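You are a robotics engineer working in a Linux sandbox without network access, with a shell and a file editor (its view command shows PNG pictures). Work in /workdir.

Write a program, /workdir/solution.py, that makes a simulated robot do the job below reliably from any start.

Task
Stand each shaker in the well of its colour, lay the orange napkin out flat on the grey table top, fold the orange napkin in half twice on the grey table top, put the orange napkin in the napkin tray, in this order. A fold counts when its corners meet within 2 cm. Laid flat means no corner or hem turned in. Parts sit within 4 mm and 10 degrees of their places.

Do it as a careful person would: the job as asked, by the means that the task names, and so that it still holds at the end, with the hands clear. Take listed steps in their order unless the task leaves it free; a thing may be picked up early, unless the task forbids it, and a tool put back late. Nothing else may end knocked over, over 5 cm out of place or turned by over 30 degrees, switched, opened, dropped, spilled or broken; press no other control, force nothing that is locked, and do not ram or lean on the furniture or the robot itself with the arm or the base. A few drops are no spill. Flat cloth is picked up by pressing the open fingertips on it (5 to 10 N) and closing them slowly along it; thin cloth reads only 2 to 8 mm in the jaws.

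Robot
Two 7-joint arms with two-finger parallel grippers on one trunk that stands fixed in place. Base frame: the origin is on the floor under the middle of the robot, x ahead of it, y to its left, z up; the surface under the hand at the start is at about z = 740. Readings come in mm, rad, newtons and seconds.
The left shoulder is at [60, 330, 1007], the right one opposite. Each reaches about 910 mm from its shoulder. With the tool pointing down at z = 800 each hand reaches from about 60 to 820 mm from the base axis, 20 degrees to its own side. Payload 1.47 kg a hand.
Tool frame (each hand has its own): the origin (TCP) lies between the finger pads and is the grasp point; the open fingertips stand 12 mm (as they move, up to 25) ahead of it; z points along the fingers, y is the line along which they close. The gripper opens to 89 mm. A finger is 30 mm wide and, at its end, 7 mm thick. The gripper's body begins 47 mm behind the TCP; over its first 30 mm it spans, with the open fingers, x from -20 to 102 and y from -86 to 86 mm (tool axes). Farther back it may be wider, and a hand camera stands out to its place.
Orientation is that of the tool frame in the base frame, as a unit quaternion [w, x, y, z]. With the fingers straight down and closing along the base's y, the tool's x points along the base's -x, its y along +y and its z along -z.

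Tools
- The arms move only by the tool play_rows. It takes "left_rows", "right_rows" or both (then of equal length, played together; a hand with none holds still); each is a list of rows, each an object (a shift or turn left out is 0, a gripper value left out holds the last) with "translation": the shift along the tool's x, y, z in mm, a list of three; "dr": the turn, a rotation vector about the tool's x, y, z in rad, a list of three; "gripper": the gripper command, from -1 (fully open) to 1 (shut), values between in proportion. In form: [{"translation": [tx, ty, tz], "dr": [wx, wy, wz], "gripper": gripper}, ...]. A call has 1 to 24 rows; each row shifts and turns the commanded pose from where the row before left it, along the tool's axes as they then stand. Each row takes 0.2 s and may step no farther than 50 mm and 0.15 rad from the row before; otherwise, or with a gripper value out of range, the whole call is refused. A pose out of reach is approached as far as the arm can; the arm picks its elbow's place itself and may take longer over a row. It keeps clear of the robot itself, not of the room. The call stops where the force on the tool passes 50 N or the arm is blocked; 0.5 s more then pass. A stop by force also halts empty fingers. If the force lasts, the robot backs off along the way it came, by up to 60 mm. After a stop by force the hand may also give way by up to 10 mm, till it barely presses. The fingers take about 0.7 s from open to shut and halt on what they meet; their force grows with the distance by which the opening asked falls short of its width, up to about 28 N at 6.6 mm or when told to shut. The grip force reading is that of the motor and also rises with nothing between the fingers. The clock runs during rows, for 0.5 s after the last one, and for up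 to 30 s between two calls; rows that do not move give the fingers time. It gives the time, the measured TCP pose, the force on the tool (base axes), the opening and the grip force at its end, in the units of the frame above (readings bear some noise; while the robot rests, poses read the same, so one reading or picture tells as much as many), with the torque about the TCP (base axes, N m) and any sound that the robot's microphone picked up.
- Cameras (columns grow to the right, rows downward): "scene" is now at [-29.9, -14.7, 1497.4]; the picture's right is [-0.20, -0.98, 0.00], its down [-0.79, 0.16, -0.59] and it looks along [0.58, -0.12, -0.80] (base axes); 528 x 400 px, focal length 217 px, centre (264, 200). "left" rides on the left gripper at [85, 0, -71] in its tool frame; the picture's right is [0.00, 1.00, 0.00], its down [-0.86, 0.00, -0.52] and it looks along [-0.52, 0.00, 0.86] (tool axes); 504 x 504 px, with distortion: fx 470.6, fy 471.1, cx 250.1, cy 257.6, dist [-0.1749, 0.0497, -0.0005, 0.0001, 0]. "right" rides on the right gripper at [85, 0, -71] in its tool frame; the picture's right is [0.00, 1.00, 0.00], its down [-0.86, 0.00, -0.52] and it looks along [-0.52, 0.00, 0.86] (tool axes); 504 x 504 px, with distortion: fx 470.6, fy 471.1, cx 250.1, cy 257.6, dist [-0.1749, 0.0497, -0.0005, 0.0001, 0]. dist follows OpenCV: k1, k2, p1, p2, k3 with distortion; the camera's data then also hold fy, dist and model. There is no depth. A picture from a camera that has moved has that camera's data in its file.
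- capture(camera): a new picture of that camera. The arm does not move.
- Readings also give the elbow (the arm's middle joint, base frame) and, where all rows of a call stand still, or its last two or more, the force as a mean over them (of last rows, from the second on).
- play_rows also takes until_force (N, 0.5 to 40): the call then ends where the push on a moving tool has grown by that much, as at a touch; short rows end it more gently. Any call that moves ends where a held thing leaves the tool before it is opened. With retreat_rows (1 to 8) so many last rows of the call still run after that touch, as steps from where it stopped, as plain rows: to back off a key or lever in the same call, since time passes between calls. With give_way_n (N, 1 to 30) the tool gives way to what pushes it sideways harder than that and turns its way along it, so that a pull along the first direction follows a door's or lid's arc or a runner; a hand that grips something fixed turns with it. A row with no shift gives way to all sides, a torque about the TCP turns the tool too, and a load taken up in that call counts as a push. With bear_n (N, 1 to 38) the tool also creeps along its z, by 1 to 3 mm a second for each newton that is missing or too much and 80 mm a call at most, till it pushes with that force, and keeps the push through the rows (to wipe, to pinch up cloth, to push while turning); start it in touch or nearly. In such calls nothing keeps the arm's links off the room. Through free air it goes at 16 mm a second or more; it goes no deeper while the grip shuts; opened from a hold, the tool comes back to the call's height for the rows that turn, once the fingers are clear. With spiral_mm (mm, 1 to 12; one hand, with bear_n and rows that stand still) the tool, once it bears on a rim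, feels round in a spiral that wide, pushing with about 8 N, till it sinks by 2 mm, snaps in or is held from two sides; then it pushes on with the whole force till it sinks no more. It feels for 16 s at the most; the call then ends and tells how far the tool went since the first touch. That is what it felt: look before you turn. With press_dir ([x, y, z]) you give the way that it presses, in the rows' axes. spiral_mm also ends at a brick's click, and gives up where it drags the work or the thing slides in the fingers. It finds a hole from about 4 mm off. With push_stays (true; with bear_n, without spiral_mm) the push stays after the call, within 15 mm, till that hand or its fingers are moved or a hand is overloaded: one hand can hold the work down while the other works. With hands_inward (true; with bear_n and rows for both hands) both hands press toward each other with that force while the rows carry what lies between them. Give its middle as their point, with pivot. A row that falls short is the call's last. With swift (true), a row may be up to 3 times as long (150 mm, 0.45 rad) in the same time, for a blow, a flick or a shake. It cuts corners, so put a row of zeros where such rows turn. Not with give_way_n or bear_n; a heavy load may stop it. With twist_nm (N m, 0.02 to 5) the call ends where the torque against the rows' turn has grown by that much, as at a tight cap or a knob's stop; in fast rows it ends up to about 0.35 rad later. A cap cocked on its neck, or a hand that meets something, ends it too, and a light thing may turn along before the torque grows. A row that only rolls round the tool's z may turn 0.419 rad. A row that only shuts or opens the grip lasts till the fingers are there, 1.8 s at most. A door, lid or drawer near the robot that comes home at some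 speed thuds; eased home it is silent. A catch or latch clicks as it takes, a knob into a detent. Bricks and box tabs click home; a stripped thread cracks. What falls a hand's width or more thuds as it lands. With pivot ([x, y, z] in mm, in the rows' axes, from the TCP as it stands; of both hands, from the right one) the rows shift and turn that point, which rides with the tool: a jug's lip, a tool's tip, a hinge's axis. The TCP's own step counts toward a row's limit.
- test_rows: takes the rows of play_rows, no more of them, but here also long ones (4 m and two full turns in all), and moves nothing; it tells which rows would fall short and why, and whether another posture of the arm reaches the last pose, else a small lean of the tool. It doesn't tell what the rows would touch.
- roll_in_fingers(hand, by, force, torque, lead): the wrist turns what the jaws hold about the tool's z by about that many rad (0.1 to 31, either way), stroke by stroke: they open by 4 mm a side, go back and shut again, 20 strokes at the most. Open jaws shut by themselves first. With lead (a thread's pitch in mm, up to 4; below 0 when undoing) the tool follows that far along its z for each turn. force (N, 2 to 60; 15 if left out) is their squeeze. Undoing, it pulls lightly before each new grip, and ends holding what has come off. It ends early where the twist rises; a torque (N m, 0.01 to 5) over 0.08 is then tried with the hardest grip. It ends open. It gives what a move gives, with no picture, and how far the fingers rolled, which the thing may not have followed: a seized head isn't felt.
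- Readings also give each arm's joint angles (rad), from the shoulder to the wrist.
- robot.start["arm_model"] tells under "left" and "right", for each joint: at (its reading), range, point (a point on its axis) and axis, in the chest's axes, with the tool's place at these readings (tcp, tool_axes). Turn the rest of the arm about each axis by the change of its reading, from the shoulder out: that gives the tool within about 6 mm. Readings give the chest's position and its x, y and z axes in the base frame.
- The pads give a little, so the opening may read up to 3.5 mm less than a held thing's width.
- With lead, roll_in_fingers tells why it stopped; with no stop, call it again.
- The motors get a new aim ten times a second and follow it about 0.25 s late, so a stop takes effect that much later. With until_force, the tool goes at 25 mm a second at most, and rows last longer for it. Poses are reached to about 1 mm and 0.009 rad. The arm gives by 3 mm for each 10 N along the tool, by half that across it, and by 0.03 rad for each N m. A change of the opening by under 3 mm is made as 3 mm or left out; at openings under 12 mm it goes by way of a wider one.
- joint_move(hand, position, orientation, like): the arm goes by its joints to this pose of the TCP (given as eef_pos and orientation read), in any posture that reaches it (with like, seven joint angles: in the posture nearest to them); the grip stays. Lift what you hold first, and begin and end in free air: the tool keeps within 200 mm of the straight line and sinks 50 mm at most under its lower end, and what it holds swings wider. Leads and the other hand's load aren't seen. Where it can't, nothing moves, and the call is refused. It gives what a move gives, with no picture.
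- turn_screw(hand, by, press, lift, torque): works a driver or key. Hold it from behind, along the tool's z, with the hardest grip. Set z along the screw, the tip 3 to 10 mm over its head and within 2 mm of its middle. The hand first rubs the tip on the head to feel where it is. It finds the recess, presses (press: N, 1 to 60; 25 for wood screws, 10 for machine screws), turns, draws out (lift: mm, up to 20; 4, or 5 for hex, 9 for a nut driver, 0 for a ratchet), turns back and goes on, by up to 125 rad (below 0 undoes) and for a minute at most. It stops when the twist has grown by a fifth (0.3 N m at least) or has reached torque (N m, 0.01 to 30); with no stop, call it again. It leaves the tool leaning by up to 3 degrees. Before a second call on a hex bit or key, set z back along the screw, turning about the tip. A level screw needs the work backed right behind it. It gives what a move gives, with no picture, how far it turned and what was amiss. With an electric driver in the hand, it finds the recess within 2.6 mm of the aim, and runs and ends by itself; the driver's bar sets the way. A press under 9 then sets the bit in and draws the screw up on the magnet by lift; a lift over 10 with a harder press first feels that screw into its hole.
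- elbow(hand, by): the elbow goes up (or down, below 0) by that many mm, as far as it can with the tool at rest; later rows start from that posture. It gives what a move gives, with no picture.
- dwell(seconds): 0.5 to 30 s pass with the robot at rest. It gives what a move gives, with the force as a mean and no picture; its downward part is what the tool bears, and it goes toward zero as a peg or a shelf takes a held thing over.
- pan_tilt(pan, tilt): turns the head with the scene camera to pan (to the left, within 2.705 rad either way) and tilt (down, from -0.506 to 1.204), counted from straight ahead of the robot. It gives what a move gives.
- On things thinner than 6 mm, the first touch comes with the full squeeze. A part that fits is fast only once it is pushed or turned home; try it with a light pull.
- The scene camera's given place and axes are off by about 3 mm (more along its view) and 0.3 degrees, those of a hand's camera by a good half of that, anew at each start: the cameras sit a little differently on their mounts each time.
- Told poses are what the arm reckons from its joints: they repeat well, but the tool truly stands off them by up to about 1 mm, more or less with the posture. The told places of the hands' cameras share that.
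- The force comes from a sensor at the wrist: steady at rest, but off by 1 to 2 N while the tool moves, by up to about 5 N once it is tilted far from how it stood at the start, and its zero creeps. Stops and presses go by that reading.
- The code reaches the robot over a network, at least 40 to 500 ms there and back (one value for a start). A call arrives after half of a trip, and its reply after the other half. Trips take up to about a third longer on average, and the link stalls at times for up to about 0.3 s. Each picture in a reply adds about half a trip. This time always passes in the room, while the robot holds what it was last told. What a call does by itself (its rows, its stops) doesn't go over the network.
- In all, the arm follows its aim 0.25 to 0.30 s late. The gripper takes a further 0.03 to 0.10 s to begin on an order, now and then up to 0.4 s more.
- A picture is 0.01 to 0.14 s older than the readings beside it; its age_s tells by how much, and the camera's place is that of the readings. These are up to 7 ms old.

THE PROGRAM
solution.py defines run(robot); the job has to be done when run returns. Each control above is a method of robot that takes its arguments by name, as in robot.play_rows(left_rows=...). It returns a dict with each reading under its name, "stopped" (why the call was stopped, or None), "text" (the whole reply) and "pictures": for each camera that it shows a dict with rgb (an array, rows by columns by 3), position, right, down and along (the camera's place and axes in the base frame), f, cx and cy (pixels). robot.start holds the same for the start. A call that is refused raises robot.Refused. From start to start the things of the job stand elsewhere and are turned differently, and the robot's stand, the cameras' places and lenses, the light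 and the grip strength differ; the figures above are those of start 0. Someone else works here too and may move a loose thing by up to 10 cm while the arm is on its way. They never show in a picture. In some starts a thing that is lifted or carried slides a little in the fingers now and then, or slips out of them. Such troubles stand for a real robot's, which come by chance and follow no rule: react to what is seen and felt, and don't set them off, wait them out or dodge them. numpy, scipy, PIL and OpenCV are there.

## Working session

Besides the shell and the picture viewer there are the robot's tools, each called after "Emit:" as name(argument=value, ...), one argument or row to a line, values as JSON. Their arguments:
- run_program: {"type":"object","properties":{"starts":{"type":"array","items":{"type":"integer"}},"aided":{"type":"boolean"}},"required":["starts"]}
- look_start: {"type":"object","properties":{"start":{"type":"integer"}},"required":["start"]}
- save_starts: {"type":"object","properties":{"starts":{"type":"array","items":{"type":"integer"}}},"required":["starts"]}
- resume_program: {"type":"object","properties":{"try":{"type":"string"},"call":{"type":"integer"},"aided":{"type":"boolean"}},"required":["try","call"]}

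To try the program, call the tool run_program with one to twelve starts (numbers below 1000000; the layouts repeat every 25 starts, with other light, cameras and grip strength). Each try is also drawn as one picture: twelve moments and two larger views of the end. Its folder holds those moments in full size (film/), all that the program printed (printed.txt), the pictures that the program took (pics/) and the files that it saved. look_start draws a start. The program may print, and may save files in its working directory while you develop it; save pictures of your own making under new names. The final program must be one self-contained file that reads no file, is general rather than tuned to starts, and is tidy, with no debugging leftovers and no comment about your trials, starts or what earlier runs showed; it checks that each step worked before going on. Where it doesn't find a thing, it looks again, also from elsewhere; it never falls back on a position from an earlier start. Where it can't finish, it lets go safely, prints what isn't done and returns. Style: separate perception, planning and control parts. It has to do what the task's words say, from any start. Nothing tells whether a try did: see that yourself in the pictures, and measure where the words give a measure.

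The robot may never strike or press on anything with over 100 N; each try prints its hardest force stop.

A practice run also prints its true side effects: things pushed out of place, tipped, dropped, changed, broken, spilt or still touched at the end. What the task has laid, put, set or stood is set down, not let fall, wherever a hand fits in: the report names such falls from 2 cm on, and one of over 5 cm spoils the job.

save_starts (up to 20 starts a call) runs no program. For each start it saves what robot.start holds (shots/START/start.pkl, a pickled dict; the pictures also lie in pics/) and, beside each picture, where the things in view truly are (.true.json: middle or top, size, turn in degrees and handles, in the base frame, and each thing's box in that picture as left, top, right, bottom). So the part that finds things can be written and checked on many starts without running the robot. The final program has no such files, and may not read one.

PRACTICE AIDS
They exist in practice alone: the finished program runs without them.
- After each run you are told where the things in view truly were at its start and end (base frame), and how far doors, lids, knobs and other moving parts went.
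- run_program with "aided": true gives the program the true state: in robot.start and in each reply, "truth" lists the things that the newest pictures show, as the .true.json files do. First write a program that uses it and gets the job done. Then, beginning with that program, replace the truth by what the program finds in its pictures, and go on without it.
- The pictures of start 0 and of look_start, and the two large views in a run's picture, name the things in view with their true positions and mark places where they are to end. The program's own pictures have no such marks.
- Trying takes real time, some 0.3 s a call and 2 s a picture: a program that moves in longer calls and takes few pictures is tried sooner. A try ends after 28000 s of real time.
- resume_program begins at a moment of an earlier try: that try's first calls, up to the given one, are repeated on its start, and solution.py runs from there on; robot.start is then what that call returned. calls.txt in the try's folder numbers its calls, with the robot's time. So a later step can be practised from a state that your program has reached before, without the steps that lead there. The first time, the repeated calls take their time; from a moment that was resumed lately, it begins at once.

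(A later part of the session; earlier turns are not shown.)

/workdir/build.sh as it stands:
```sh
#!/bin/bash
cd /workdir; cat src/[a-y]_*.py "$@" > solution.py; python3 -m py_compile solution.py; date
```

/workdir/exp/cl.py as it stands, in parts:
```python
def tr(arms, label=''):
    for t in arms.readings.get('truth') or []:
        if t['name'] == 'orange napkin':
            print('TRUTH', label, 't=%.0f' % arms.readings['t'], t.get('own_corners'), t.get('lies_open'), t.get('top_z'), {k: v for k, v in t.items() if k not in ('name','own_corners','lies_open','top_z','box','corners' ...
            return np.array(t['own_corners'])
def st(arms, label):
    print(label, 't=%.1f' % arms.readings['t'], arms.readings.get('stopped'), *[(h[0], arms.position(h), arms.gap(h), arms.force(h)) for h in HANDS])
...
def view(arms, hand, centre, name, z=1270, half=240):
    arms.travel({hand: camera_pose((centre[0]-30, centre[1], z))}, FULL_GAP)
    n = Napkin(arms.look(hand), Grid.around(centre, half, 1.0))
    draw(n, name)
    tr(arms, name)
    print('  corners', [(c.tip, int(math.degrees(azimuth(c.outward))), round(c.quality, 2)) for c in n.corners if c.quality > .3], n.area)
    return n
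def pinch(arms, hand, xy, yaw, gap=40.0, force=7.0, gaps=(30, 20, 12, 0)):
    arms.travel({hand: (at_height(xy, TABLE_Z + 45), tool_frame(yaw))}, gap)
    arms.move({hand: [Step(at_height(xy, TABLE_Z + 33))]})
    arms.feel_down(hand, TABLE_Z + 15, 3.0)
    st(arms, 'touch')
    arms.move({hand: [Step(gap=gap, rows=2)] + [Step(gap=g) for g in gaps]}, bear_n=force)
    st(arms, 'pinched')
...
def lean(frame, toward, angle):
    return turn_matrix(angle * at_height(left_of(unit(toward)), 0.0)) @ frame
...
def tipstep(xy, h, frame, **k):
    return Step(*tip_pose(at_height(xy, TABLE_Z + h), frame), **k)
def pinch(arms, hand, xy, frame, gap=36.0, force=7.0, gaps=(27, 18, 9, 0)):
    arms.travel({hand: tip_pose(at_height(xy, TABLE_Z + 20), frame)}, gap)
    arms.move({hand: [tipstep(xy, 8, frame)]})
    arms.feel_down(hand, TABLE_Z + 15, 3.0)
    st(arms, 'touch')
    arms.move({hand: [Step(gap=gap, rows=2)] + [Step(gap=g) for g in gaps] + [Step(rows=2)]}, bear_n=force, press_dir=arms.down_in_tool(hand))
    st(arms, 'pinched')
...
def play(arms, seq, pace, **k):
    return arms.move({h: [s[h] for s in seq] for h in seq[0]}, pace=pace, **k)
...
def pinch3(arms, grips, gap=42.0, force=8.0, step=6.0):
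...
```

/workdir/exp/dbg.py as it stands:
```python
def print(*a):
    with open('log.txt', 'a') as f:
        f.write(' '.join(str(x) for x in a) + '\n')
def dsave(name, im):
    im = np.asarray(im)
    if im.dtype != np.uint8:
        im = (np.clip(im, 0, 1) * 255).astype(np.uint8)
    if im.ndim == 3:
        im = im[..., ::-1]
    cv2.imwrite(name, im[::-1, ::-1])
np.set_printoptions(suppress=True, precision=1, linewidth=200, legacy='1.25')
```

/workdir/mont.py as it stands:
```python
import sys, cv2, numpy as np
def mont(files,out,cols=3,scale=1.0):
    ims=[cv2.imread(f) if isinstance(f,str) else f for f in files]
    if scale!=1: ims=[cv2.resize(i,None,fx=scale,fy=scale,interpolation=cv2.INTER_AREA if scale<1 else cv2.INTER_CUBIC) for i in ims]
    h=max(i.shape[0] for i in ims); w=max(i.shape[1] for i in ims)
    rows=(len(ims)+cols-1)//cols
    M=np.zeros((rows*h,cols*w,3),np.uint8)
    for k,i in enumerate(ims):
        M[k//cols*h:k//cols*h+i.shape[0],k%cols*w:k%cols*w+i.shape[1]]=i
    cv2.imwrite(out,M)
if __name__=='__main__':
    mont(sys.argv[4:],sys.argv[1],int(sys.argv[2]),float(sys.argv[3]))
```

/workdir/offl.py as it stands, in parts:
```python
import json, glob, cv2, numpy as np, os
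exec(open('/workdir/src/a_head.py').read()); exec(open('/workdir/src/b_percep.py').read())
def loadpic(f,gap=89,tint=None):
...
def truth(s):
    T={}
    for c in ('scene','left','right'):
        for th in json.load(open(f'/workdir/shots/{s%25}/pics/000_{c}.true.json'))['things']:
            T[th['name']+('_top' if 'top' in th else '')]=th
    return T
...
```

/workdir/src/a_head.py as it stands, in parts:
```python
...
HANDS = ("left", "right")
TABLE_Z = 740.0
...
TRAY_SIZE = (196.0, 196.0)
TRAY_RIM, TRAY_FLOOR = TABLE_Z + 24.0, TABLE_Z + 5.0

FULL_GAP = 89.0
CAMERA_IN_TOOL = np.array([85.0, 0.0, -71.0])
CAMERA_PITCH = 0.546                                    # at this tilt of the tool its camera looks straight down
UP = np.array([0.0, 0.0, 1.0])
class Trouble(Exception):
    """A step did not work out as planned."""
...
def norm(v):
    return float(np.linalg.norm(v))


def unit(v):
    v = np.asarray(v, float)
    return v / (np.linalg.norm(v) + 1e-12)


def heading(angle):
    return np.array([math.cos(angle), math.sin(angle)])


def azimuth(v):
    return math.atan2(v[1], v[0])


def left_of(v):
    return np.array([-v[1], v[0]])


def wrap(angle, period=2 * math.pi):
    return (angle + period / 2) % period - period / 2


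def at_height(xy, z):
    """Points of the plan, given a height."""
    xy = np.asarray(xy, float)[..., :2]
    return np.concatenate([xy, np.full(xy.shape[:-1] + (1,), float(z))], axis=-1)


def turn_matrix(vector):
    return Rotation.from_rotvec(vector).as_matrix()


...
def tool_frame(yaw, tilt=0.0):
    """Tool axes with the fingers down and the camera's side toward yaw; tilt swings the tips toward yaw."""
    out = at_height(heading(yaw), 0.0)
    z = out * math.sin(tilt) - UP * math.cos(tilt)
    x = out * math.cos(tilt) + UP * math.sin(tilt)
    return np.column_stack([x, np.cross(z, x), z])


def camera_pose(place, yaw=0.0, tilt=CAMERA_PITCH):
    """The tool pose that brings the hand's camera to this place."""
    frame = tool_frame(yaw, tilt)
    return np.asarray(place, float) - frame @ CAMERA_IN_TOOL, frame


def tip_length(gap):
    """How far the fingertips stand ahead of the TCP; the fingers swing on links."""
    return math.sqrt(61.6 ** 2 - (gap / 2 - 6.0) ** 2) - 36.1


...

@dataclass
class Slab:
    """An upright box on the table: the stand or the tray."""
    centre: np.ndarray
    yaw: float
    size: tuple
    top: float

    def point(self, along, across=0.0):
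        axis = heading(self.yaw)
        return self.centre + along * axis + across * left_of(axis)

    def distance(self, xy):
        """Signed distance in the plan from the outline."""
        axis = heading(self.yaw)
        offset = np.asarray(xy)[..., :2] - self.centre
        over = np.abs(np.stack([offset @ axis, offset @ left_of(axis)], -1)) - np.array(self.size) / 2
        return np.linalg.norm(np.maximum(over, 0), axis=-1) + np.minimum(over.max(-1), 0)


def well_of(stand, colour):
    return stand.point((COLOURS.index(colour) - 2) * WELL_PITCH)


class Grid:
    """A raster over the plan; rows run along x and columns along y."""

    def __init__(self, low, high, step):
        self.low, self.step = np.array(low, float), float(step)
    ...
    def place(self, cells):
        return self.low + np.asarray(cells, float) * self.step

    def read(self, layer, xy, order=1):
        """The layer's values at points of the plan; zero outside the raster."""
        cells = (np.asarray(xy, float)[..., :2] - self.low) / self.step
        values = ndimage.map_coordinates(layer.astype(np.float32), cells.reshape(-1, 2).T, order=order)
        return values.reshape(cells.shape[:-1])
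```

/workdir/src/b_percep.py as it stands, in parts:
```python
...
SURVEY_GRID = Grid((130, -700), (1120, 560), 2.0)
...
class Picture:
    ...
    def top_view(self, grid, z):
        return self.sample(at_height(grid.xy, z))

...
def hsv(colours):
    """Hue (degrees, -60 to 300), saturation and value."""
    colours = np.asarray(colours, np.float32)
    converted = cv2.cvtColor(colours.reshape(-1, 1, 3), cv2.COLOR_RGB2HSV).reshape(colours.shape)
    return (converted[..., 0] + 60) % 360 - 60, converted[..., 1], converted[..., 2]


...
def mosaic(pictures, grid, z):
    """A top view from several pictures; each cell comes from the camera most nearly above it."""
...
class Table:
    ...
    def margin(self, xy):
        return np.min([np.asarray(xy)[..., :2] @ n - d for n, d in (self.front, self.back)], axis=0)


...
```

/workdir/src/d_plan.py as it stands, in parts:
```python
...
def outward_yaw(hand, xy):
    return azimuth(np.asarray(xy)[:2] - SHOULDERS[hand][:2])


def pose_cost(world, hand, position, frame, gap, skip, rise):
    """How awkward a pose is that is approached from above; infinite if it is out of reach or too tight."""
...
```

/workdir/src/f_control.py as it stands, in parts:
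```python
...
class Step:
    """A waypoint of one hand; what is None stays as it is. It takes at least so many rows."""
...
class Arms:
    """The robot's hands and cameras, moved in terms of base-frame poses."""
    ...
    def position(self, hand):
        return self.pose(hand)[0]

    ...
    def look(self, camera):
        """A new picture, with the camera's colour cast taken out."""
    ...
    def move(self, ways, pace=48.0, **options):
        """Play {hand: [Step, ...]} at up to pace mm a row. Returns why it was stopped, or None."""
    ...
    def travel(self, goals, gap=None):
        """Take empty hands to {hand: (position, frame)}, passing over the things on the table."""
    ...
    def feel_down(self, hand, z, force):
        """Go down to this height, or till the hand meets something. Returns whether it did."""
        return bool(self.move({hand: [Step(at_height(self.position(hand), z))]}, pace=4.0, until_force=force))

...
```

Emit:
resume_program(
  try="020_start2",
  call=175,
  aided=true,
)

```text
start 2: the program ran to its end; ended at 361 s after 16 calls; force stops 0; side effects: none; picture: runs/021_start2/film.png
truly, at the start (base frame, mm): cruet stand middle [673.0, -102.0, 751.0], turned -91.0 degrees; paprika shaker middle [475.0, 7.0, 772.0], turned -10.0 degrees; garlic shaker middle [466.0, -67.0, 772.0], turned 72.0 degrees; parsley shaker middle [473.0, -139.0, 772.0], turned -88.0 degrees; pepper shaker middle [772.0, -175.0, 772.0], turned 21.0 degrees; sea salt shaker middle [578.0, -206.0, 772.0], turned -91.0 degrees; orange napkin middle [344.0, -351.0, 756.0], its own corners [[287.0, -282.0, 742.0], [277.0, -430.0, 743.0], [402.0, -436.0, 741.0], [391.0, -257.0, 741.0]], 36% lying open; grey table top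 top [580.0, 175.0, 740.0], turned 90.0 degrees; napkin tray top [590.0, -370.0, 745.0], turned -90.0 degrees; napkin tray middle [590.0, -370.0, 752.0], turned -90.0 degrees; teal t-shirt middle [491.0, 310.0, 742.0], its own corners (two of the hem, then the upper outer ends) [[259.0, 144.0, 742.0], [259.0, 477.0, 742.0], [606.0, 563.0, 743.0], [606.0, 58.0, 743.0]], the middle of its top edge [694.0, 310.0, 742.0], 100% lying open
truly, at the end (base frame, mm): cruet stand middle [673.0, -102.0, 751.0], turned -91.0 degrees; paprika shaker middle [675.0, 10.0, 780.0], turned 11.0 degrees; garlic shaker middle [674.0, -47.0, 780.0], turned 94.0 degrees; parsley shaker middle [673.0, -103.0, 780.0], turned -43.0 degrees; pepper shaker middle [673.0, -158.0, 780.0], turned 75.0 degrees; sea salt shaker middle [671.0, -214.0, 780.0], turned -34.0 degrees; orange napkin middle [511.0, -349.0, 757.0], its own corners [[586.0, -374.0, 753.0], [579.0, -404.0, 751.0], [578.0, -418.0, 746.0], [571.0, -395.0, 754.0]], 25% lying open; grey table top top [580.0, 175.0, 740.0], turned 90.0 degrees; napkin tray top [590.0, -370.0, 745.0], turned -90.0 degrees; napkin tray middle [590.0, -370.0, 752.0], turned -90.0 degrees; teal t-shirt middle [491.0, 310.0, 742.0], its own corners (two of the hem, then the upper outer ends) [[259.0, 144.0, 742.0], [259.0, 477.0, 742.0], [606.0, 563.0, 743.0], [606.0, 58.0, 743.0]], the middle of its top edge [694.0, 310.0, 742.0], 100% lying open; thumb nut middle [535.0, -715.0, 748.0], turned 90.0 degrees; spacer sleeve middle [475.0, -715.0, 753.0], turned -90.0 degrees; thumb nut middle [595.0, -715.0, 748.0], turned 90.0 degrees; spacer sleeve middle [425.0, -715.0, 753.0], turned -90.0 degrees
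```

```bash
cd /workdir; R=runs/021_start2; cut -c1-260 $R/log.txt | grep -v touch; tail -3 $R/calls.txt; python3 mont.py m0.png 3 0.8 $(ls $R/pics/*.png | tail -n +2)
```

```text
pinched t=337.7 None ('l', array([ 363.7,  400.4, 1125.5]), 88.8, array([-0.1, -0.1, -0.8])) ('r', array([ 369.3, -145.2,  767.4]), 6.0, array([-0.6,  1.5,  6.5]))
TRUTH pinched t=338 [[418.0, -40.0, 749.0], [422.0, -46.0, 747.0], [440.0, -50.0, 741.0], [422.0, -44.0, 753.0]] 0.21 780.0 {}
TRUTH lifted t=341 [[382.0, -68.0, 795.0], [420.0, -106.0, 794.0], [436.0, -114.0, 791.0], [412.0, -63.0, 818.0]] 0.11 948.0 {}
TRUTH over t=346 [[703.0, -374.0, 793.0], [681.0, -414.0, 793.0], [673.0, -428.0, 791.0], [707.0, -403.0, 817.0]] 0.09 945.0 {}
laid t=350.8 None ('l', array([ 363.8,  400.5, 1125.4]), 88.8, array([-0.2, -0.2, -0.8])) ('r', array([ 531.4, -360.5,  778.7]), 3.2, array([-0.1,  1.1,  1.6]))
TRUTH laid t=351 [[662.0, -381.0, 754.0], [656.0, -411.0, 751.0], [653.0, -427.0, 746.0], [645.0, -407.0, 754.0]] 0.24 789.0 {}
TRUTH opened t=356 [[602.0, -376.0, 754.0], [594.0, -405.0, 751.0], [591.0, -421.0, 746.0], [585.0, -401.0, 754.0]] 0.19 841.0 {}
TRUTH v1.png t=360 [[586.0, -374.0, 753.0], [579.0, -404.0, 751.0], [578.0, -418.0, 746.0], [571.0, -395.0, 754.0]] 0.25 783.0 {}
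  corners [(array([ 436.2, -291.2]), 161, 0.61), (array([ 457.4, -423.8]), -127, 1.0), (array([ 576.2, -416.6]), -50, 0.51), (array([ 569.8, -275.3]), 51, 0.85)] 19984.0
189 356.1 s capture
190 360.0 s play_rows
191 360.3 s capture
```

View /workdir/m0.png

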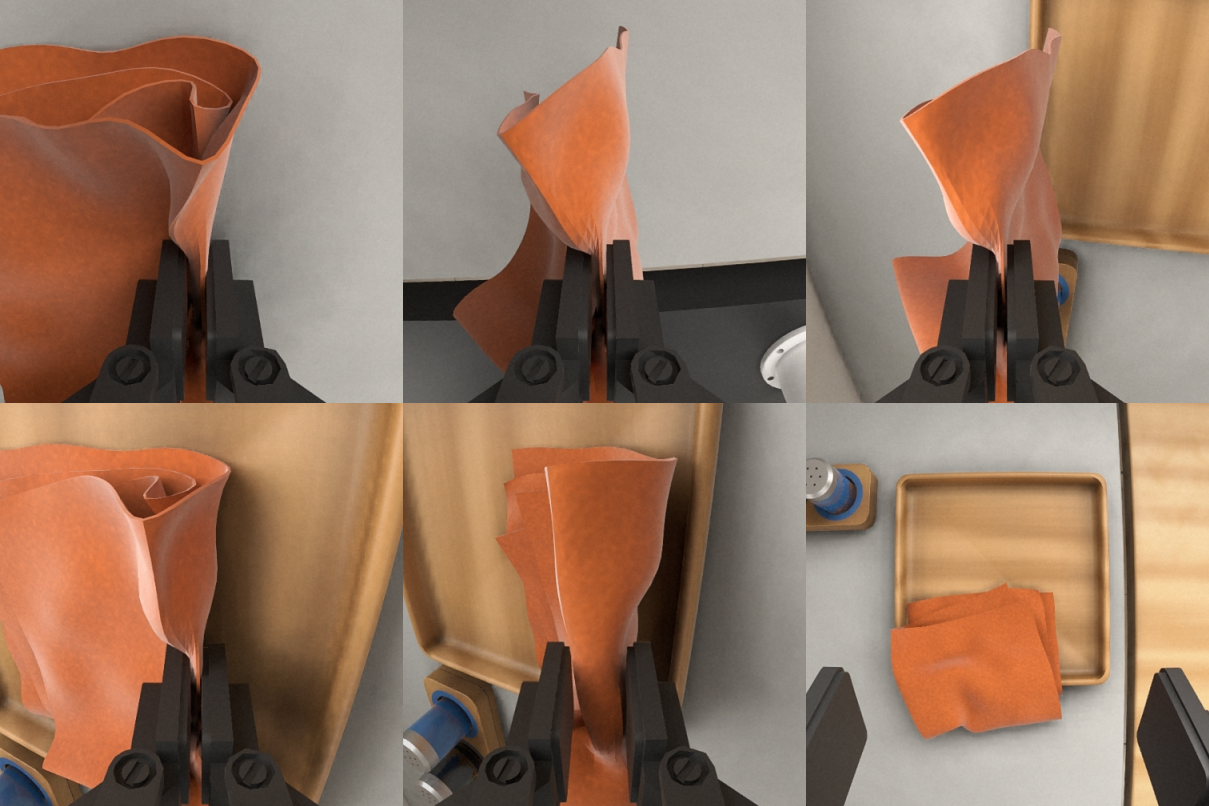

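```bash
cd /workdir; python3 - <<'E'
from offl import *
for s in range(25):
    T=truth(s); t=T.get('napkin tray') or T.get('napkin tray_top'); st=T['cruet stand']
    print(s, t.get('centre')[:2], t.get('yaw'), st.get('centre')[:2], st.get('yaw'), end=' | ')
    if s%3==2: print()
E
cat >> exp/cl.py <<'E'
def spy(arms, hand, target, frm):
    """point the hand's camera at target from place frm"""
    d = np.asarray(target, float) - np.asarray(frm, float)
    tilt = math.atan2(norm(d[:2]), -d[2]) + CAMERA_PITCH
    arms.travel({hand: camera_pose(frm, azimuth(d), tilt)}, FULL_GAP)
def unpinch(arms, hands, gap, force=4.0, step=8.0):
    gs = np.linspace(0, gap, int(round(gap / step)) + 1)[1:]
    arms.move({h: [Step(rows=3)] + [Step(arms.position(h) + [0.02 * (k % 2 + 1), 0, 0], gap=g) for k, g in enumerate(gs)] + [Step(rows=2)] for h in hands}, bear_n=force)
    st(arms, 'unpinched')
E
cat > exp/e11.py <<'E'
def run(robot):
    arms = Arms(robot)
    R = math.radians
    tip, out = np.array([439., -38]), heading(R(44))
    yaw = R(44 - 90)
    gap = 56.0
    C = tip - 50 * out
    pinch3(arms, {'right': (C, yaw)}, gap=gap)
    arms.look('right'); tr(arms, 'pinched')
    play(arms, [{'right': tipstep(C - 20 * out, 60, tool_frame(yaw))}, {'right': tipstep(C - 60 * out, 175, tool_frame(yaw))}], 20)
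    arms.look('right'); tr(arms, 'lifted')
    T = np.array([590., -370])
    fw = heading(R(-45))
    def at(s, h, roll=0.0):
        return {'right': tipstep(T + s * fw, h + 5, lean(tool_frame(R(-135)), fw, roll))}
    play(arms, [at(-115, 170)], 25)
    arms.look('right'); arms.look('scene'); tr(arms, 'over')
    play(arms, [at(-105, 118), at(-75, 95), at(25, 22), at(47, 8)], 16)
    st(arms, 'laid')
    arms.look('right'); tr(arms, 'laid')
    arms.feel_down('right', 755, 3.0)
    unpinch(arms, ['right'], 60)
    arms.look('right'); tr(arms, 'opened')
    play(arms, [at(47, 60)], 15)
    view(arms, 'right', (590, -370), 'v1.png', 1100)
E
./build.sh exp/dbg.py exp/cl.py exp/e11.py
```

```text
0 [590.0, -370.0] -90.0 [794.0, -65.0] -49.0 | 1 [598.0, -348.0] -93.0 [817.0, -14.0] 105.0 | 2 [590.0, -370.0] -90.0 [673.0, -102.0] -91.0 | 
3 [605.0, -369.0] -93.0 [685.0, -105.0] -90.0 | 4 [590.0, -370.0] -90.0 [767.0, -34.0] -141.0 | 5 [590.0, -370.0] -90.0 [729.0, -102.0] -72.0 | 
6 [590.0, -370.0] -90.0 [757.0, 0.0] -81.0 | 7 [613.0, -339.0] -93.0 [785.0, -49.0] -111.0 | 8 [640.0, -370.0] -90.0 [731.0, -108.0] -89.0 | 
9 [630.0, -361.0] -88.0 [649.0, -193.0] -6.0 | 10 [590.0, -370.0] -90.0 [685.0, -105.0] -90.0 | 11 [590.0, -370.0] -90.0 [687.0, -94.0] -92.0 | 
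12 [610.0, -473.0] -88.0 [672.0, -203.0] -88.0 | 13 [590.0, -370.0] -90.0 [666.0, -106.0] -89.0 | 14 [590.0, -370.0] -90.0 [792.0, -182.0] 81.0 | 
15 [698.0, -356.0] -100.0 [798.0, -27.0] -78.0 | 16 [590.0, -370.0] -90.0 [688.0, -75.0] -90.0 | 17 [642.0, -341.0] -93.0 [812.0, -68.0] 112.0 | 
18 [690.0, -170.0] -90.0 [876.0, 117.0] 45.0 | 19 [590.0, -370.0] -90.0 [747.0, -105.0] -113.0 | 20 [590.0, -370.0] -90.0 [695.0, -110.0] -88.0 | 
21 [590.0, -370.0] -90.0 [769.0, -183.0] 103.0 | 22 [679.0, -423.0] -92.0 [735.0, -155.0] -90.0 | 23 [711.0, -220.0] -92.0 [867.0, 118.0] -35.0 | 
24 [630.0, -370.0] -92.0 [685.0, -105.0] -90.0 | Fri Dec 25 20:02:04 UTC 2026
```

Emit:
resume_program(
  try="020_start2",
  call=175,
  aided=true,
)

```text
start 2: the program ran to its end; ended at 367 s after 18 calls; force stops 0; side effects: none; picture: runs/022_start2/film.png
truly, at the start (base frame, mm): cruet stand middle [673.0, -102.0, 751.0], turned -91.0 degrees; paprika shaker middle [475.0, 7.0, 772.0], turned -10.0 degrees; garlic shaker middle [466.0, -67.0, 772.0], turned 72.0 degrees; parsley shaker middle [473.0, -139.0, 772.0], turned -88.0 degrees; pepper shaker middle [772.0, -175.0, 772.0], turned 21.0 degrees; sea salt shaker middle [578.0, -206.0, 772.0], turned -91.0 degrees; orange napkin middle [344.0, -351.0, 756.0], its own corners [[287.0, -282.0, 742.0], [277.0, -430.0, 743.0], [402.0, -436.0, 741.0], [391.0, -257.0, 741.0]], 36% lying open; grey table top top [580.0, 175.0, 740.0], turned 90.0 degrees; napkin tray top [590.0, -370.0, 745.0], turned -90.0 degrees; napkin tray middle [590.0, -370.0, 752.0], turned -90.0 degrees; teal t-shirt middle [491.0, 310.0, 742.0], its own corners (two of the hem, then the upper outer ends) [[259.0, 144.0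, 742.0], [259.0, 477.0, 742.0], [606.0, 563.0, 743.0], [606.0, 58.0, 743.0]], the middle of its top edge [694.0, 310.0, 742.0], 100% lying open
truly, at the end (base frame, mm): cruet stand middle [673.0, -102.0, 751.0], turned -91.0 degrees; paprika shaker middle [675.0, 10.0, 780.0], turned 11.0 degrees; garlic shaker middle [674.0, -47.0, 780.0], turned 94.0 degrees; parsley shaker middle [673.0, -103.0, 780.0], turned -43.0 degrees; pepper shaker middle [673.0, -158.0, 780.0], turned 75.0 degrees; sea salt shaker middle [671.0, -214.0, 780.0], turned -34.0 degrees; orange napkin middle [551.0, -362.0, 757.0], its own corners [[648.0, -460.0, 747.0], [516.0, -274.0, 768.0], [523.0, -281.0, 749.0], [657.0, -437.0, 757.0]], 34% lying open; grey table top top [580.0, 175.0, 740.0], turned 90.0 degrees; napkin tray top [590.0, -370.0, 745.0], turned -90.0 degrees; napkin tray middle [590.0, -370.0, 752.0], turned -90.0 degrees; teal t-shirt middle [491.0, 310.0, 742.0], its own corners (two of the hem, then the upper outer ends) [[259.0, 144.0, 742.0], [259.0, 477.0, 742.0], [606.0, 563.0, 743.0], [606.0, 58.0, 743.0]], the middle of its top edge [694.0, 310.0, 742.0], 100% lying open; thumb nut middle [535.0, -715.0, 748.0], turned 90.0 degrees; spacer sleeve middle [475.0, -715.0, 753.0], turned -90.0 degrees; thumb nut middle [595.0, -715.0, 748.0], turned 90.0 degrees; spacer sleeve middle [425.0, -715.0, 753.0], turned -90.0 degrees
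```

```bash
cd /workdir; R=runs/022_start2; cut -c1-260 $R/log.txt | grep -v touch; tail -3 $R/calls.txt; python3 mont.py m0.png 4 0.8 $(ls $R/pics/*.png | tail -n +2)
```

```text
pinched t=333.6 None ('l', array([ 363.6,  400.6, 1125.7]), 88.8, array([ 0. , -0.4, -0.8])) ('r', array([404.9, -70.5, 767.1]), 2.4, array([0.4, 1.3, 7.3]))
TRUTH pinched t=334 [[420.0, -53.0, 741.0], [424.0, -58.0, 741.0], [439.0, -61.0, 740.0], [423.0, -52.0, 743.0]] 0.21 779.0 {}
TRUTH lifted t=337 [[391.0, -101.0, 910.0], [450.0, -117.0, 748.0], [466.0, -125.0, 753.0], [375.0, -99.0, 903.0]] 0.16 936.0 {}
TRUTH over t=341 [[516.0, -330.0, 914.0], [516.0, -253.0, 747.0], [528.0, -266.0, 758.0], [526.0, -304.0, 906.0]] 0.17 939.0 {}
laid t=346.5 None ('l', array([ 363.6,  400.6, 1125.7]), 88.8, array([-0.3, -0.3, -0.7])) ('r', array([ 622. , -403.6,  777.7]), 2.4, array([-0.2,  0.4,  0. ]))
TRUTH laid t=346 [[620.0, -441.0, 746.0], [514.0, -272.0, 770.0], [522.0, -279.0, 750.0], [639.0, -421.0, 749.0]] 0.31 788.0 {}
unpinched t=358.5 None ('l', array([ 363.7,  400.6, 1125.7]), 88.8, array([-0.2, -0.3, -1. ])) ('r', array([ 622. , -403.8,  767. ]), 59.6, array([-0.8,  0.7,  3. ]))
TRUTH opened t=358 [[640.0, -459.0, 745.0], [516.0, -274.0, 768.0], [523.0, -280.0, 749.0], [659.0, -441.0, 747.0]] 0.33 787.0 {}
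TRUTH v1.png t=366 [[648.0, -460.0, 747.0], [516.0, -274.0, 768.0], [523.0, -281.0, 749.0], [657.0, -437.0, 757.0]] 0.34 786.0 {}
  corners [(array([ 649.7, -463. ]), -50, 0.46), (array([ 413.5, -319.9]), -168, 0.65)] 27227.0
191 360.9 s play_rows
192 365.8 s play_rows
193 366.2 s capture
```

View /workdir/m0.png

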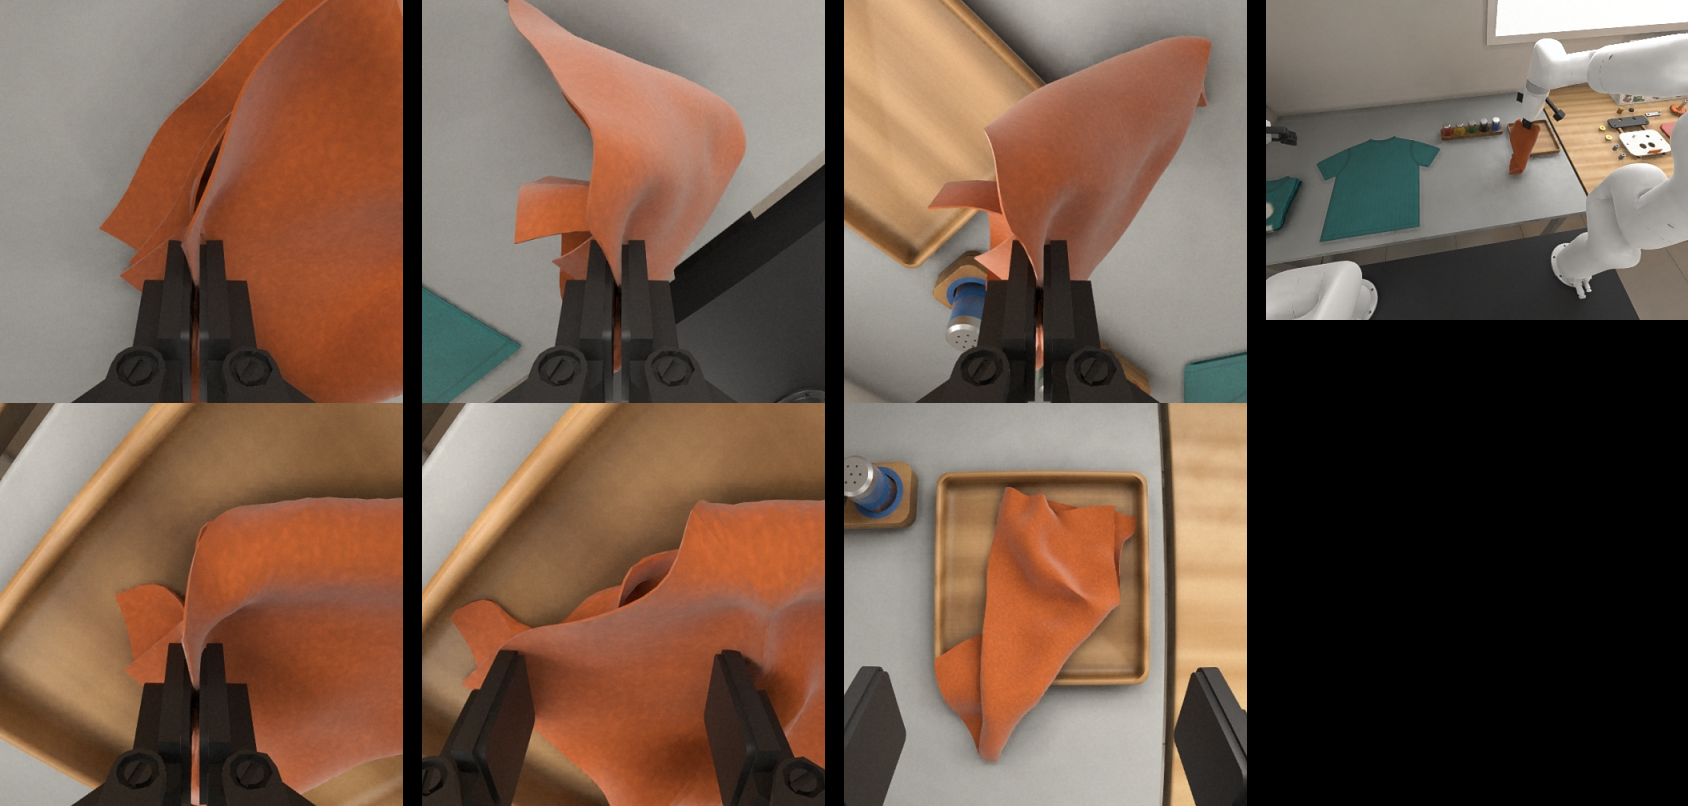

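```bash
cd /workdir; cat > exp/e11.py <<'E'
def run(robot):
    arms = Arms(robot)
    R = math.radians
    a, b = np.array([309., -161]), np.array([441., -172])
    yaw = azimuth(b - a)
    fw = -left_of(unit(b - a))
    gap = 42.0
    C = a + 70 * unit(b - a) - (gap / 2 - 6) * fw
    pinch3(arms, {'right': (C, yaw)}, gap=gap)
    arms.look('right'); tr(arms, 'pinched')
    way = [(C, 10, yaw), (np.array([372., -270]), 14, 0)]
    for k in range(1, 5):
        t = k * math.pi / 8
        way.append((np.array([372 + 90 - 90 * math.cos(t), -270 - 100 * math.sin(t)]), 14 + 10 * k, t))
    play(arms, [{'right': tipstep(p, h, tool_frame(y))} for p, h, y in way], 16)
    arms.look('right'); tr(arms, 'before')
    play(arms, [{'right': tipstep((x, -370), h, tool_frame(R(90)))} for x, h in ((530, 50), (590, 35), (632, 16), (636, 9))], 16)
    st(arms, 'laid')
    arms.look('right'); tr(arms, 'laid')
    arms.move({'right': [Step(gap=20), Step(gap=48), Step(rows=2)]})
    arms.look('right'); tr(arms, 'opened')
    arms.move({'right': [Step(arms.position('right') + 60 * UP)]}, pace=12)
    view(arms, 'right', (590, -370), 'v1.png', 1100)
E
./build.sh exp/dbg.py exp/cl.py exp/e11.py
```

```text
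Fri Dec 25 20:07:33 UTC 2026
```

Emit:
resume_program(
  try="020_start2",
  call=175,
  aided=true,
)

```text
start 2: the program ran to its end; ended at 358 s after 14 calls; force stops 0; side effects: none; picture: runs/023_start2/film.png
truly, at the start (base frame, mm): cruet stand middle [673.0, -102.0, 751.0], turned -91.0 degrees; paprika shaker middle [475.0, 7.0, 772.0], turned -10.0 degrees; garlic shaker middle [466.0, -67.0, 772.0], turned 72.0 degrees; parsley shaker middle [473.0, -139.0, 772.0], turned -88.0 degrees; pepper shaker middle [772.0, -175.0, 772.0], turned 21.0 degrees; sea salt shaker middle [578.0, -206.0, 772.0], turned -91.0 degrees; orange napkin middle [344.0, -351.0, 756.0], its own corners [[287.0, -282.0, 742.0], [277.0, -430.0, 743.0], [402.0, -436.0, 741.0], [391.0, -257.0, 741.0]], 36% lying open; grey table top top [580.0, 175.0, 740.0], turned 90.0 degrees; napkin tray top [590.0, -370.0, 745.0], turned -90.0 degrees; napkin tray middle [590.0, -370.0, 752.0], turned -90.0 degrees; teal t-shirt middle [491.0, 310.0, 742.0], its own corners (two of the hem, then the upper outer ends) [[259.0, 144.0, 742.0], [259.0, 477.0, 742.0], [606.0, 563.0, 743.0], [606.0, 58.0, 743.0]], the middle of its top edge [694.0, 310.0, 742.0], 100% lying open
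truly, at the end (base frame, mm): cruet stand middle [673.0, -102.0, 751.0], turned -91.0 degrees; paprika shaker middle [675.0, 10.0, 780.0], turned 11.0 degrees; garlic shaker middle [674.0, -47.0, 780.0], turned 94.0 degrees; parsley shaker middle [673.0, -103.0, 780.0], turned -43.0 degrees; pepper shaker middle [673.0, -158.0, 780.0], turned 75.0 degrees; sea salt shaker middle [671.0, -214.0, 780.0], turned -34.0 degrees; orange napkin middle [588.0, -376.0, 751.0], its own corners [[518.0, -326.0, 755.0], [524.0, -322.0, 752.0], [526.0, -305.0, 746.0], [529.0, -323.0, 754.0]], 25% lying open; grey table top top [580.0, 175.0, 740.0], turned 90.0 degrees; napkin tray top [590.0, -370.0, 745.0], turned -90.0 degrees; napkin tray middle [590.0, -370.0, 752.0], turned -90.0 degrees; teal t-shirt middle [491.0, 310.0, 742.0], its own corners (two of the hem, then the upper outer ends) [[259.0, 144.0, 742.0], [259.0, 477.0, 742.0], [606.0, 563.0, 743.0], [606.0, 58.0, 743.0]], the middle of its top edge [694.0, 310.0, 742.0], 100% lying open; thumb nut middle [535.0, -715.0, 748.0], turned 90.0 degrees; spacer sleeve middle [475.0, -715.0, 753.0], turned -90.0 degrees; spacer sleeve middle [425.0, -715.0, 753.0], turned -90.0 degrees
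```

```bash
cd /workdir; R=runs/023_start2; cut -c1-260 $R/log.txt | grep -v touch; tail -3 $R/calls.txt; python3 mont.py m0.png 5 0.7 $(ls $R/pics/*.png | tail -n +2)
```

```text
pinched t=337.3 None ('l', array([ 363.6,  400.5, 1125.7]), 88.8, array([-0.2, -0.4, -0.8])) ('r', array([ 380.6, -150.2,  767. ]), 8.0, array([-1.6, -0.4,  8.8]))
TRUTH pinched t=337 [[436.0, -41.0, 749.0], [438.0, -49.0, 747.0], [455.0, -55.0, 741.0], [442.0, -53.0, 751.0]] 0.22 775.0 {}
TRUTH before t=343 [[371.0, -313.0, 751.0], [377.0, -310.0, 747.0], [385.0, -294.0, 741.0], [393.0, -315.0, 748.0]] 0.2 811.0 {}
laid t=347.0 None ('l', array([ 363.6,  400.6, 1125.7]), 88.8, array([-0.1,  0. , -0.8])) ('r', array([ 637.1, -368.6,  778. ]), 4.4, array([-1.9,  0.6,  5.8]))
TRUTH laid t=347 [[516.0, -326.0, 756.0], [522.0, -321.0, 752.0], [524.0, -304.0, 746.0], [535.0, -326.0, 753.0]] 0.23 779.0 {}
TRUTH opened t=351 [[518.0, -326.0, 755.0], [524.0, -322.0, 752.0], [526.0, -305.0, 746.0], [529.0, -323.0, 754.0]] 0.25 781.0 {}
TRUTH v1.png t=357 [[518.0, -326.0, 755.0], [524.0, -322.0, 752.0], [526.0, -305.0, 746.0], [529.0, -323.0, 754.0]] 0.25 781.0 {}
  corners [(array([ 523.6, -444.1]), -130, 0.71), (array([ 669.7, -311.7]), 29, 0.95), (array([ 528.9, -301. ]), 127, 0.34)] 19606.0
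187 353.4 s play_rows
188 357.1 s play_rows
189 357.5 s capture
```

View /workdir/m0.png

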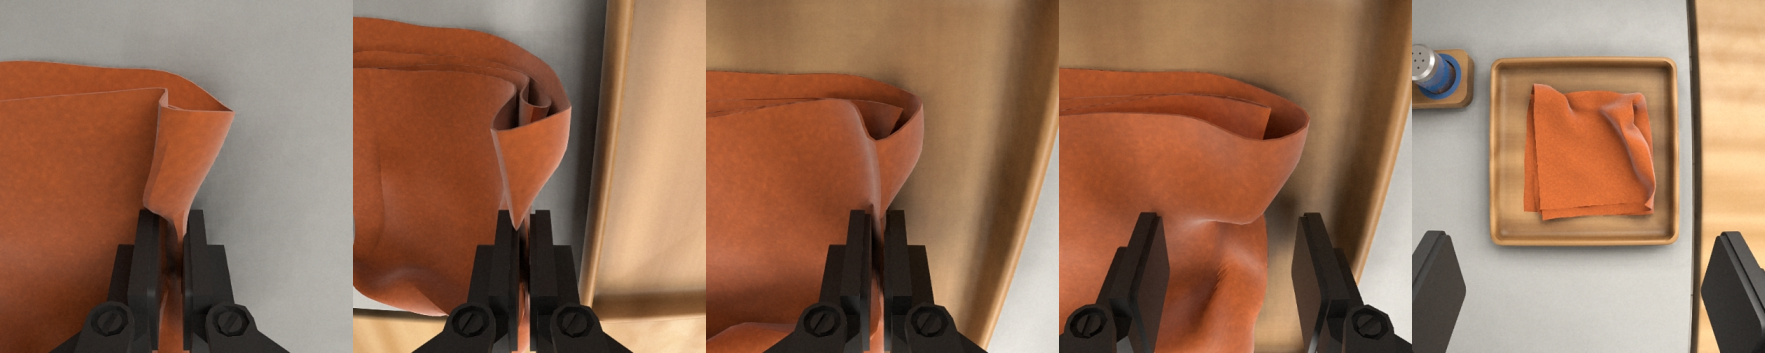

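```bash
cd /workdir; cp -r src src_bak1
python3 - <<'E'
import re
p='/workdir/src/a_head.py'; s=open(p).read()
s=s.replace("""TRAY_RIM, TRAY_FLOOR = TABLE_Z + 24.0, TABLE_Z + 5.0
""","""TRAY_RIM, TRAY_FLOOR = TABLE_Z + 24.0, TABLE_Z + 5.0
TRAY_WALL = 7.0
NAPKIN_SIDE = 273.0
""")
s=s.replace('''def camera_pose(''','''def leaned(frame, toward, angle):
    """The frame with the tool's back end leaned toward a direction of the plan."""
    return turn_matrix(angle * at_height(left_of(unit(toward)), 0.0)) @ frame


def closing_yaw(direction, near):
    """Of the two yaws at which the fingers close along this direction, the one nearest to a given yaw."""
    return near + wrap(azimuth(direction) + math.pi / 2 - near, math.pi)


def fingertip_pose(xy, height, frame):
    """The tool pose that has the shut fingers' tips at this height over the table."""
    return at_height(xy, TABLE_Z + height) - tip_length(0.0) * frame[:, 2], frame


def camera_pose(''')
s=s.replace('''def well_of(''','''@dataclass
class Quad:
    """A four-sided outline in the plan; its corners run anticlockwise, side k from corner k to corner k + 1."""
    corners: np.ndarray

    @property
    def centre(self):
        return self.corners.mean(0)

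    @property
    def sides(self):
        return np.roll(self.corners, -1, 0) - self.corners

    @property
    def lengths(self):
        return np.linalg.norm(self.sides, axis=1)

    def facing(self, direction):
        """The same outline, numbered so that side 0 is the one that faces this direction."""
        first = np.argmax([-left_of(unit(side)) @ direction for side in self.sides])
        return Quad(np.roll(self.corners, -first, 0))

    def diagonal(self, k):
        """The direction in which corner k points."""
        return unit(self.corners[k] - self.corners[k - 2])


def well_of(''')
open(p,'w').write(s)
E
cat > src/c_napkin.py <<'E'
# ---- napkin ------------------------------------------------------------------------------------------

@dataclass
class Corner:
    """A sharp tip of the napkin's outline, so many mm along that outline."""
    tip: np.ndarray
    outward: np.ndarray
    quality: float
    along: int


def orange_mask(colours):
    hue, saturation, value = hsv(colours)
    return (hue > 6) & (hue < 25) & (saturation > 0.42) & (value > 0.06)


def fit_line(points):
    """A point and the direction of the straight line through these points, strays being left out."""
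    weight = np.ones(len(points))
    for scale in (8.0, 4.0, 2.0, 2.0):
        middle = np.average(points, axis=0, weights=weight)
        way = np.linalg.svd((points - middle) * np.sqrt(weight)[:, None], full_matrices=False)[2][0]
        weight = 1 / (1 + ((points - middle) @ left_of(way) / scale) ** 2)
    return middle, way


def crossing_of(first, second):
    (a, u), (b, v) = first, second
    return a + u * np.linalg.lstsq(np.column_stack([u, -v]), b - a, rcond=None)[0][0]


class Napkin:
    """The napkin as one picture shows it from above."""

    def __init__(self, picture, grid, z=TABLE_Z + 1.5):
        self.grid = grid
        self.colours, seen = picture.top_view(grid, z)
        mask = ndimage.binary_closing(orange_mask(self.colours) & seen, iterations=1)
        labels, count = ndimage.label(ndimage.binary_opening(mask, iterations=int(5 / grid.step)))
        sizes = np.bincount(labels.ravel())[1:] * grid.step ** 2
        if count == 0 or sizes.max() < 600:
            raise Trouble("the napkin is not in view")
        body = labels == 1 + sizes.argmax()
        self.mask = ndimage.binary_fill_holes(ndimage.binary_dilation(body, iterations=int(12 / grid.step), mask=mask))
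        self.area = self.mask.sum() * grid.step ** 2
        self.centre = grid.xy[self.mask].mean(0)
        self.in_view = ndimage.minimum_filter(seen, int(12 / grid.step), mode="constant")
        self.cut_off = bool((self.mask & ~self.in_view).any())
        self.outline = self._outline()
        self.corners = self._corners()
        self.quad = self._quad()

    def _outline(self):
        """The outline, anticlockwise, with a point every mm."""
        contours, _ = cv2.findContours(self.mask.astype(np.uint8), cv2.RETR_EXTERNAL, cv2.CHAIN_APPROX_NONE)
        points = self.grid.place(max(contours, key=len)[:, 0, ::-1])
        points = ndimage.gaussian_filter1d(points, 1.0, axis=0, mode="wrap")
        if cv2.contourArea(points.astype(np.float32), oriented=True) < 0:
            points = points[::-1]
        lengths = np.concatenate([[0], np.cumsum(np.linalg.norm(np.diff(points, axis=0), axis=1))])
        return np.column_stack([np.interp(np.arange(0, lengths[-1]), lengths, points[:, k]) for k in range(2)])

    def _corners(self):
        """Tips where two straight stretches of the outline meet; a fold is rounded and gets a low quality."""
        points = self.outline
        before, after = np.roll(points, 12, 0) - points, np.roll(points, -12, 0) - points
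        opening = (np.arctan2(before[:, 1], before[:, 0]) - np.arctan2(after[:, 1], after[:, 0])) % (2 * math.pi)
        sharpest = (opening == ndimage.minimum_filter1d(opening, 21, mode="wrap")) & (opening < math.radians(132))
        corners = []
        for index in np.flatnonzero(sharpest):
            legs = [points[(index + sign * np.arange(4, 19)) % len(points)] for sign in (-1, 1)]
            lines = [(middle, way * np.sign(way @ (middle - points[index]))) for middle, way in map(fit_line, legs)]
            angle = math.acos(np.clip(lines[0][1] @ lines[1][1], -1, 1))
            tip = crossing_of(*lines)
            if math.radians(40) < angle < math.radians(135) and self.grid.read(self.in_view, tip, order=0):
                bluntness = max(norm(tip - points[index]) * math.tan(angle / 2) - 1.5, 0)
                bend = max(np.abs((leg - middle) @ left_of(way)).max() for leg, (middle, way) in zip(legs, lines))
                quality = math.exp(-((angle - math.pi / 2) / 0.45) ** 2 - (bluntness / 1.8) ** 2 - max(bend - 0.4, 0) ** 2)
                corners.append(Corner(tip, -unit(lines[0][1] + lines[1][1]), quality, int(index)))
        return corners

    def _quad(self):
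        """The four straight lines that follow the outline best, away from its corners."""
        box = cv2.boxPoints(cv2.minAreaRect(self.outline.astype(np.float32))).astype(float)
        box = Quad(box[np.argsort([azimuth(corner - box.mean(0)) for corner in box])])
        offsets = self.outline - box.corners[:, None]
        depths = np.array([offset @ left_of(unit(side)) for offset, side in zip(offsets, box.sides)])
        lines = []
        for k, side in enumerate(box.sides):
            share = offsets[k] @ side / (side @ side)
            points = self.outline[(depths.argmin(0) == k) & (np.abs(share - 0.5) < 0.42)]
            lines.append(fit_line(points) if len(points) > 20 else (box.corners[k], unit(side)))
        return Quad(np.array([crossing_of(lines[k - 1], lines[k]) for k in range(4)]))

    def corner_gaps(self):
        """How far the cloth stays short of each corner of its quad."""
        return np.linalg.norm(self.outline - self.quad.corners[:, None], axis=-1).min(1)

    def raggedness(self):
        """How far the outline strays from its quad at the most, inward or outward."""
        depths = [(self.outline - corner) @ left_of(unit(side)) for corner, side in zip(self.quad.corners, self.quad.sides)]
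        return float(np.abs(np.min(depths, axis=0)).max())


def find_napkin(pictures):
    """The middle of the largest orange patch on the table, or None."""
    colours, seen = mosaic(pictures, SURVEY_GRID, TABLE_Z + 10)
    labels, count = ndimage.label(ndimage.binary_opening(orange_mask(colours) & seen, iterations=6))
    if count == 0:
        return None
    return SURVEY_GRID.xy[labels == 1 + np.bincount(labels.ravel())[1:].argmax()].mean(0)


def without_camera_error(quads, yaws):
    """A quad from two views at different yaws: the error of the camera's mount turns with the yaw and drops out."""
    first, second = quads[0], quads[1].facing(-left_of(quads[0].sides[0]))
    seen = [quad.centre @ [1, 1j] for quad in (first, second)]
    turns = np.exp(1j * np.array(yaws))
    centre = (seen[0] * turns[1] - seen[1] * turns[0]) / (turns[1] - turns[0])
    return Quad((first.corners - first.centre + second.corners - second.centre) / 2 + [centre.real, centre.imag])


def bare_table(pictures, table, slabs):
    """For each cell of the survey grid, how far it lies inside the table top that is bare but for the napkin."""
    grid = SURVEY_GRID
    colours, seen = mosaic(pictures, grid, TABLE_Z)
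    colours = cv2.GaussianBlur(colours, (0, 0), 1.0)
    _, saturation, value = hsv(colours)
    grey = (saturation < 0.2) & (value > 0.35 * np.median(value[seen]))
    cloth = ndimage.binary_fill_holes(ndimage.binary_opening(orange_mask(colours), iterations=3))
    taken = ~(seen & (grey | ndimage.binary_dilation(cloth, iterations=8)))
    taken = ndimage.binary_opening(taken, iterations=1) | (table.margin(grid.xy) < 0)
    for slab in slabs:
        taken |= slab.distance(grid.xy) < 2.0
    return ndimage.distance_transform_edt(~taken) * grid.step


E
cat > src/e_clothplan.py <<'E'
# ---- napkin ------------------------------------------------------------------------------------------

CORNER_PINCHES = ((8.0, 38.0), (14.0, 44.0))    # the outer finger's distance from the tip, and the opening
HEM_INSET = 32.0                                # a pinched corner's distance from the edges
FOLD_INSET = 17.0                               # a pinch on the first fold's line lies this far from the edge
FOLD_LEAD = (5.0, 9.0)                          # the upper half gains twice this as a fold is laid down
CREASE_GAP = 40.0
AHEAD = np.array([1.0, 0.0])


@dataclass
class Pinch:
    """Open fingertips are pressed down about start and close toward end."""
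    start: np.ndarray
    end: np.ndarray
    yaw: float
    gap: float

    @property
    def frame(self):
        return tool_frame(self.yaw)


def pinch_cost(world, hand, pinch):
    position, frame = fingertip_pose(pinch.start, 0.0, pinch.frame)
    return pose_cost(world, hand, position, frame, pinch.gap, ("heap",), 60.0)


def corner_pinch(hand, corner, size=0, near=None):
    """A pinch along a corner's diagonal."""
    inset, gap = CORNER_PINCHES[size]
    point = corner.tip - (inset + gap / 2) * corner.outward
    near = 0.5 * outward_yaw(hand, point) if near is None else near
    return Pinch(point, point, closing_yaw(corner.outward, near), gap)


@dataclass
class Spread:
    """Which corner each hand takes, and to which side of the held edge the hands will lay the cloth."""
    corners: dict
    yaws: dict
    lead: float             # +1: the held edge ends as the far edge; -1: as the near edge


def plan_spread(world, napkin):
    """The best two neighbouring corners to hang the napkin from, or None."""
    corners = [corner for corner in napkin.corners if corner.quality > 0.45]
    best_cost, best = 8.0, None
    for first, second in zip(corners, corners[1:] + corners[:1]) if len(corners) > 1 else ():
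        hem = (second.along - first.along) % len(napkin.outline)
        span = norm(second.tip - first.tip)
        if not 125.0 < span < NAPKIN_SIDE + 10 or hem > 1.25 * NAPKIN_SIDE:
            continue
        doubt = 4.0 * (2 - first.quality - second.quality) + 4.0 * max(0.0, hem / NAPKIN_SIDE - 1.05)
        for lead, taken in ((-1.0, {"left": first, "right": second}), (1.0, {"left": second, "right": first})):
            turn = wrap(math.pi / 2 - azimuth(taken["left"].tip - taken["right"].tip))
            pinches = {hand: corner_pinch(hand, taken[hand], near=outer_yaw(hand) - turn - lead_turn(hand, taken[hand], turn, lead))
                       for hand in HANDS}
            cost = doubt + 0.8 * turn ** 2 + 0.3 * lead + sum(0.5 * pinch_cost(world, hand, pinches[hand]) for hand in HANDS)
            if abs(turn) < 1.95 and cost < best_cost:
                best_cost, best = cost, Spread(taken, {hand: pinches[hand].yaw for hand in HANDS}, lead)
    return best


def laid_outward(hand, lead):
    """The direction in which a hand's corner points once the napkin lies square to the base."""
    return unit([lead, 1.0 if hand == "left" else -1.0])


def outer_yaw(hand):
    return math.pi / 2 if hand == "left" else -math.pi / 2
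E
```

```text
(no output)
```

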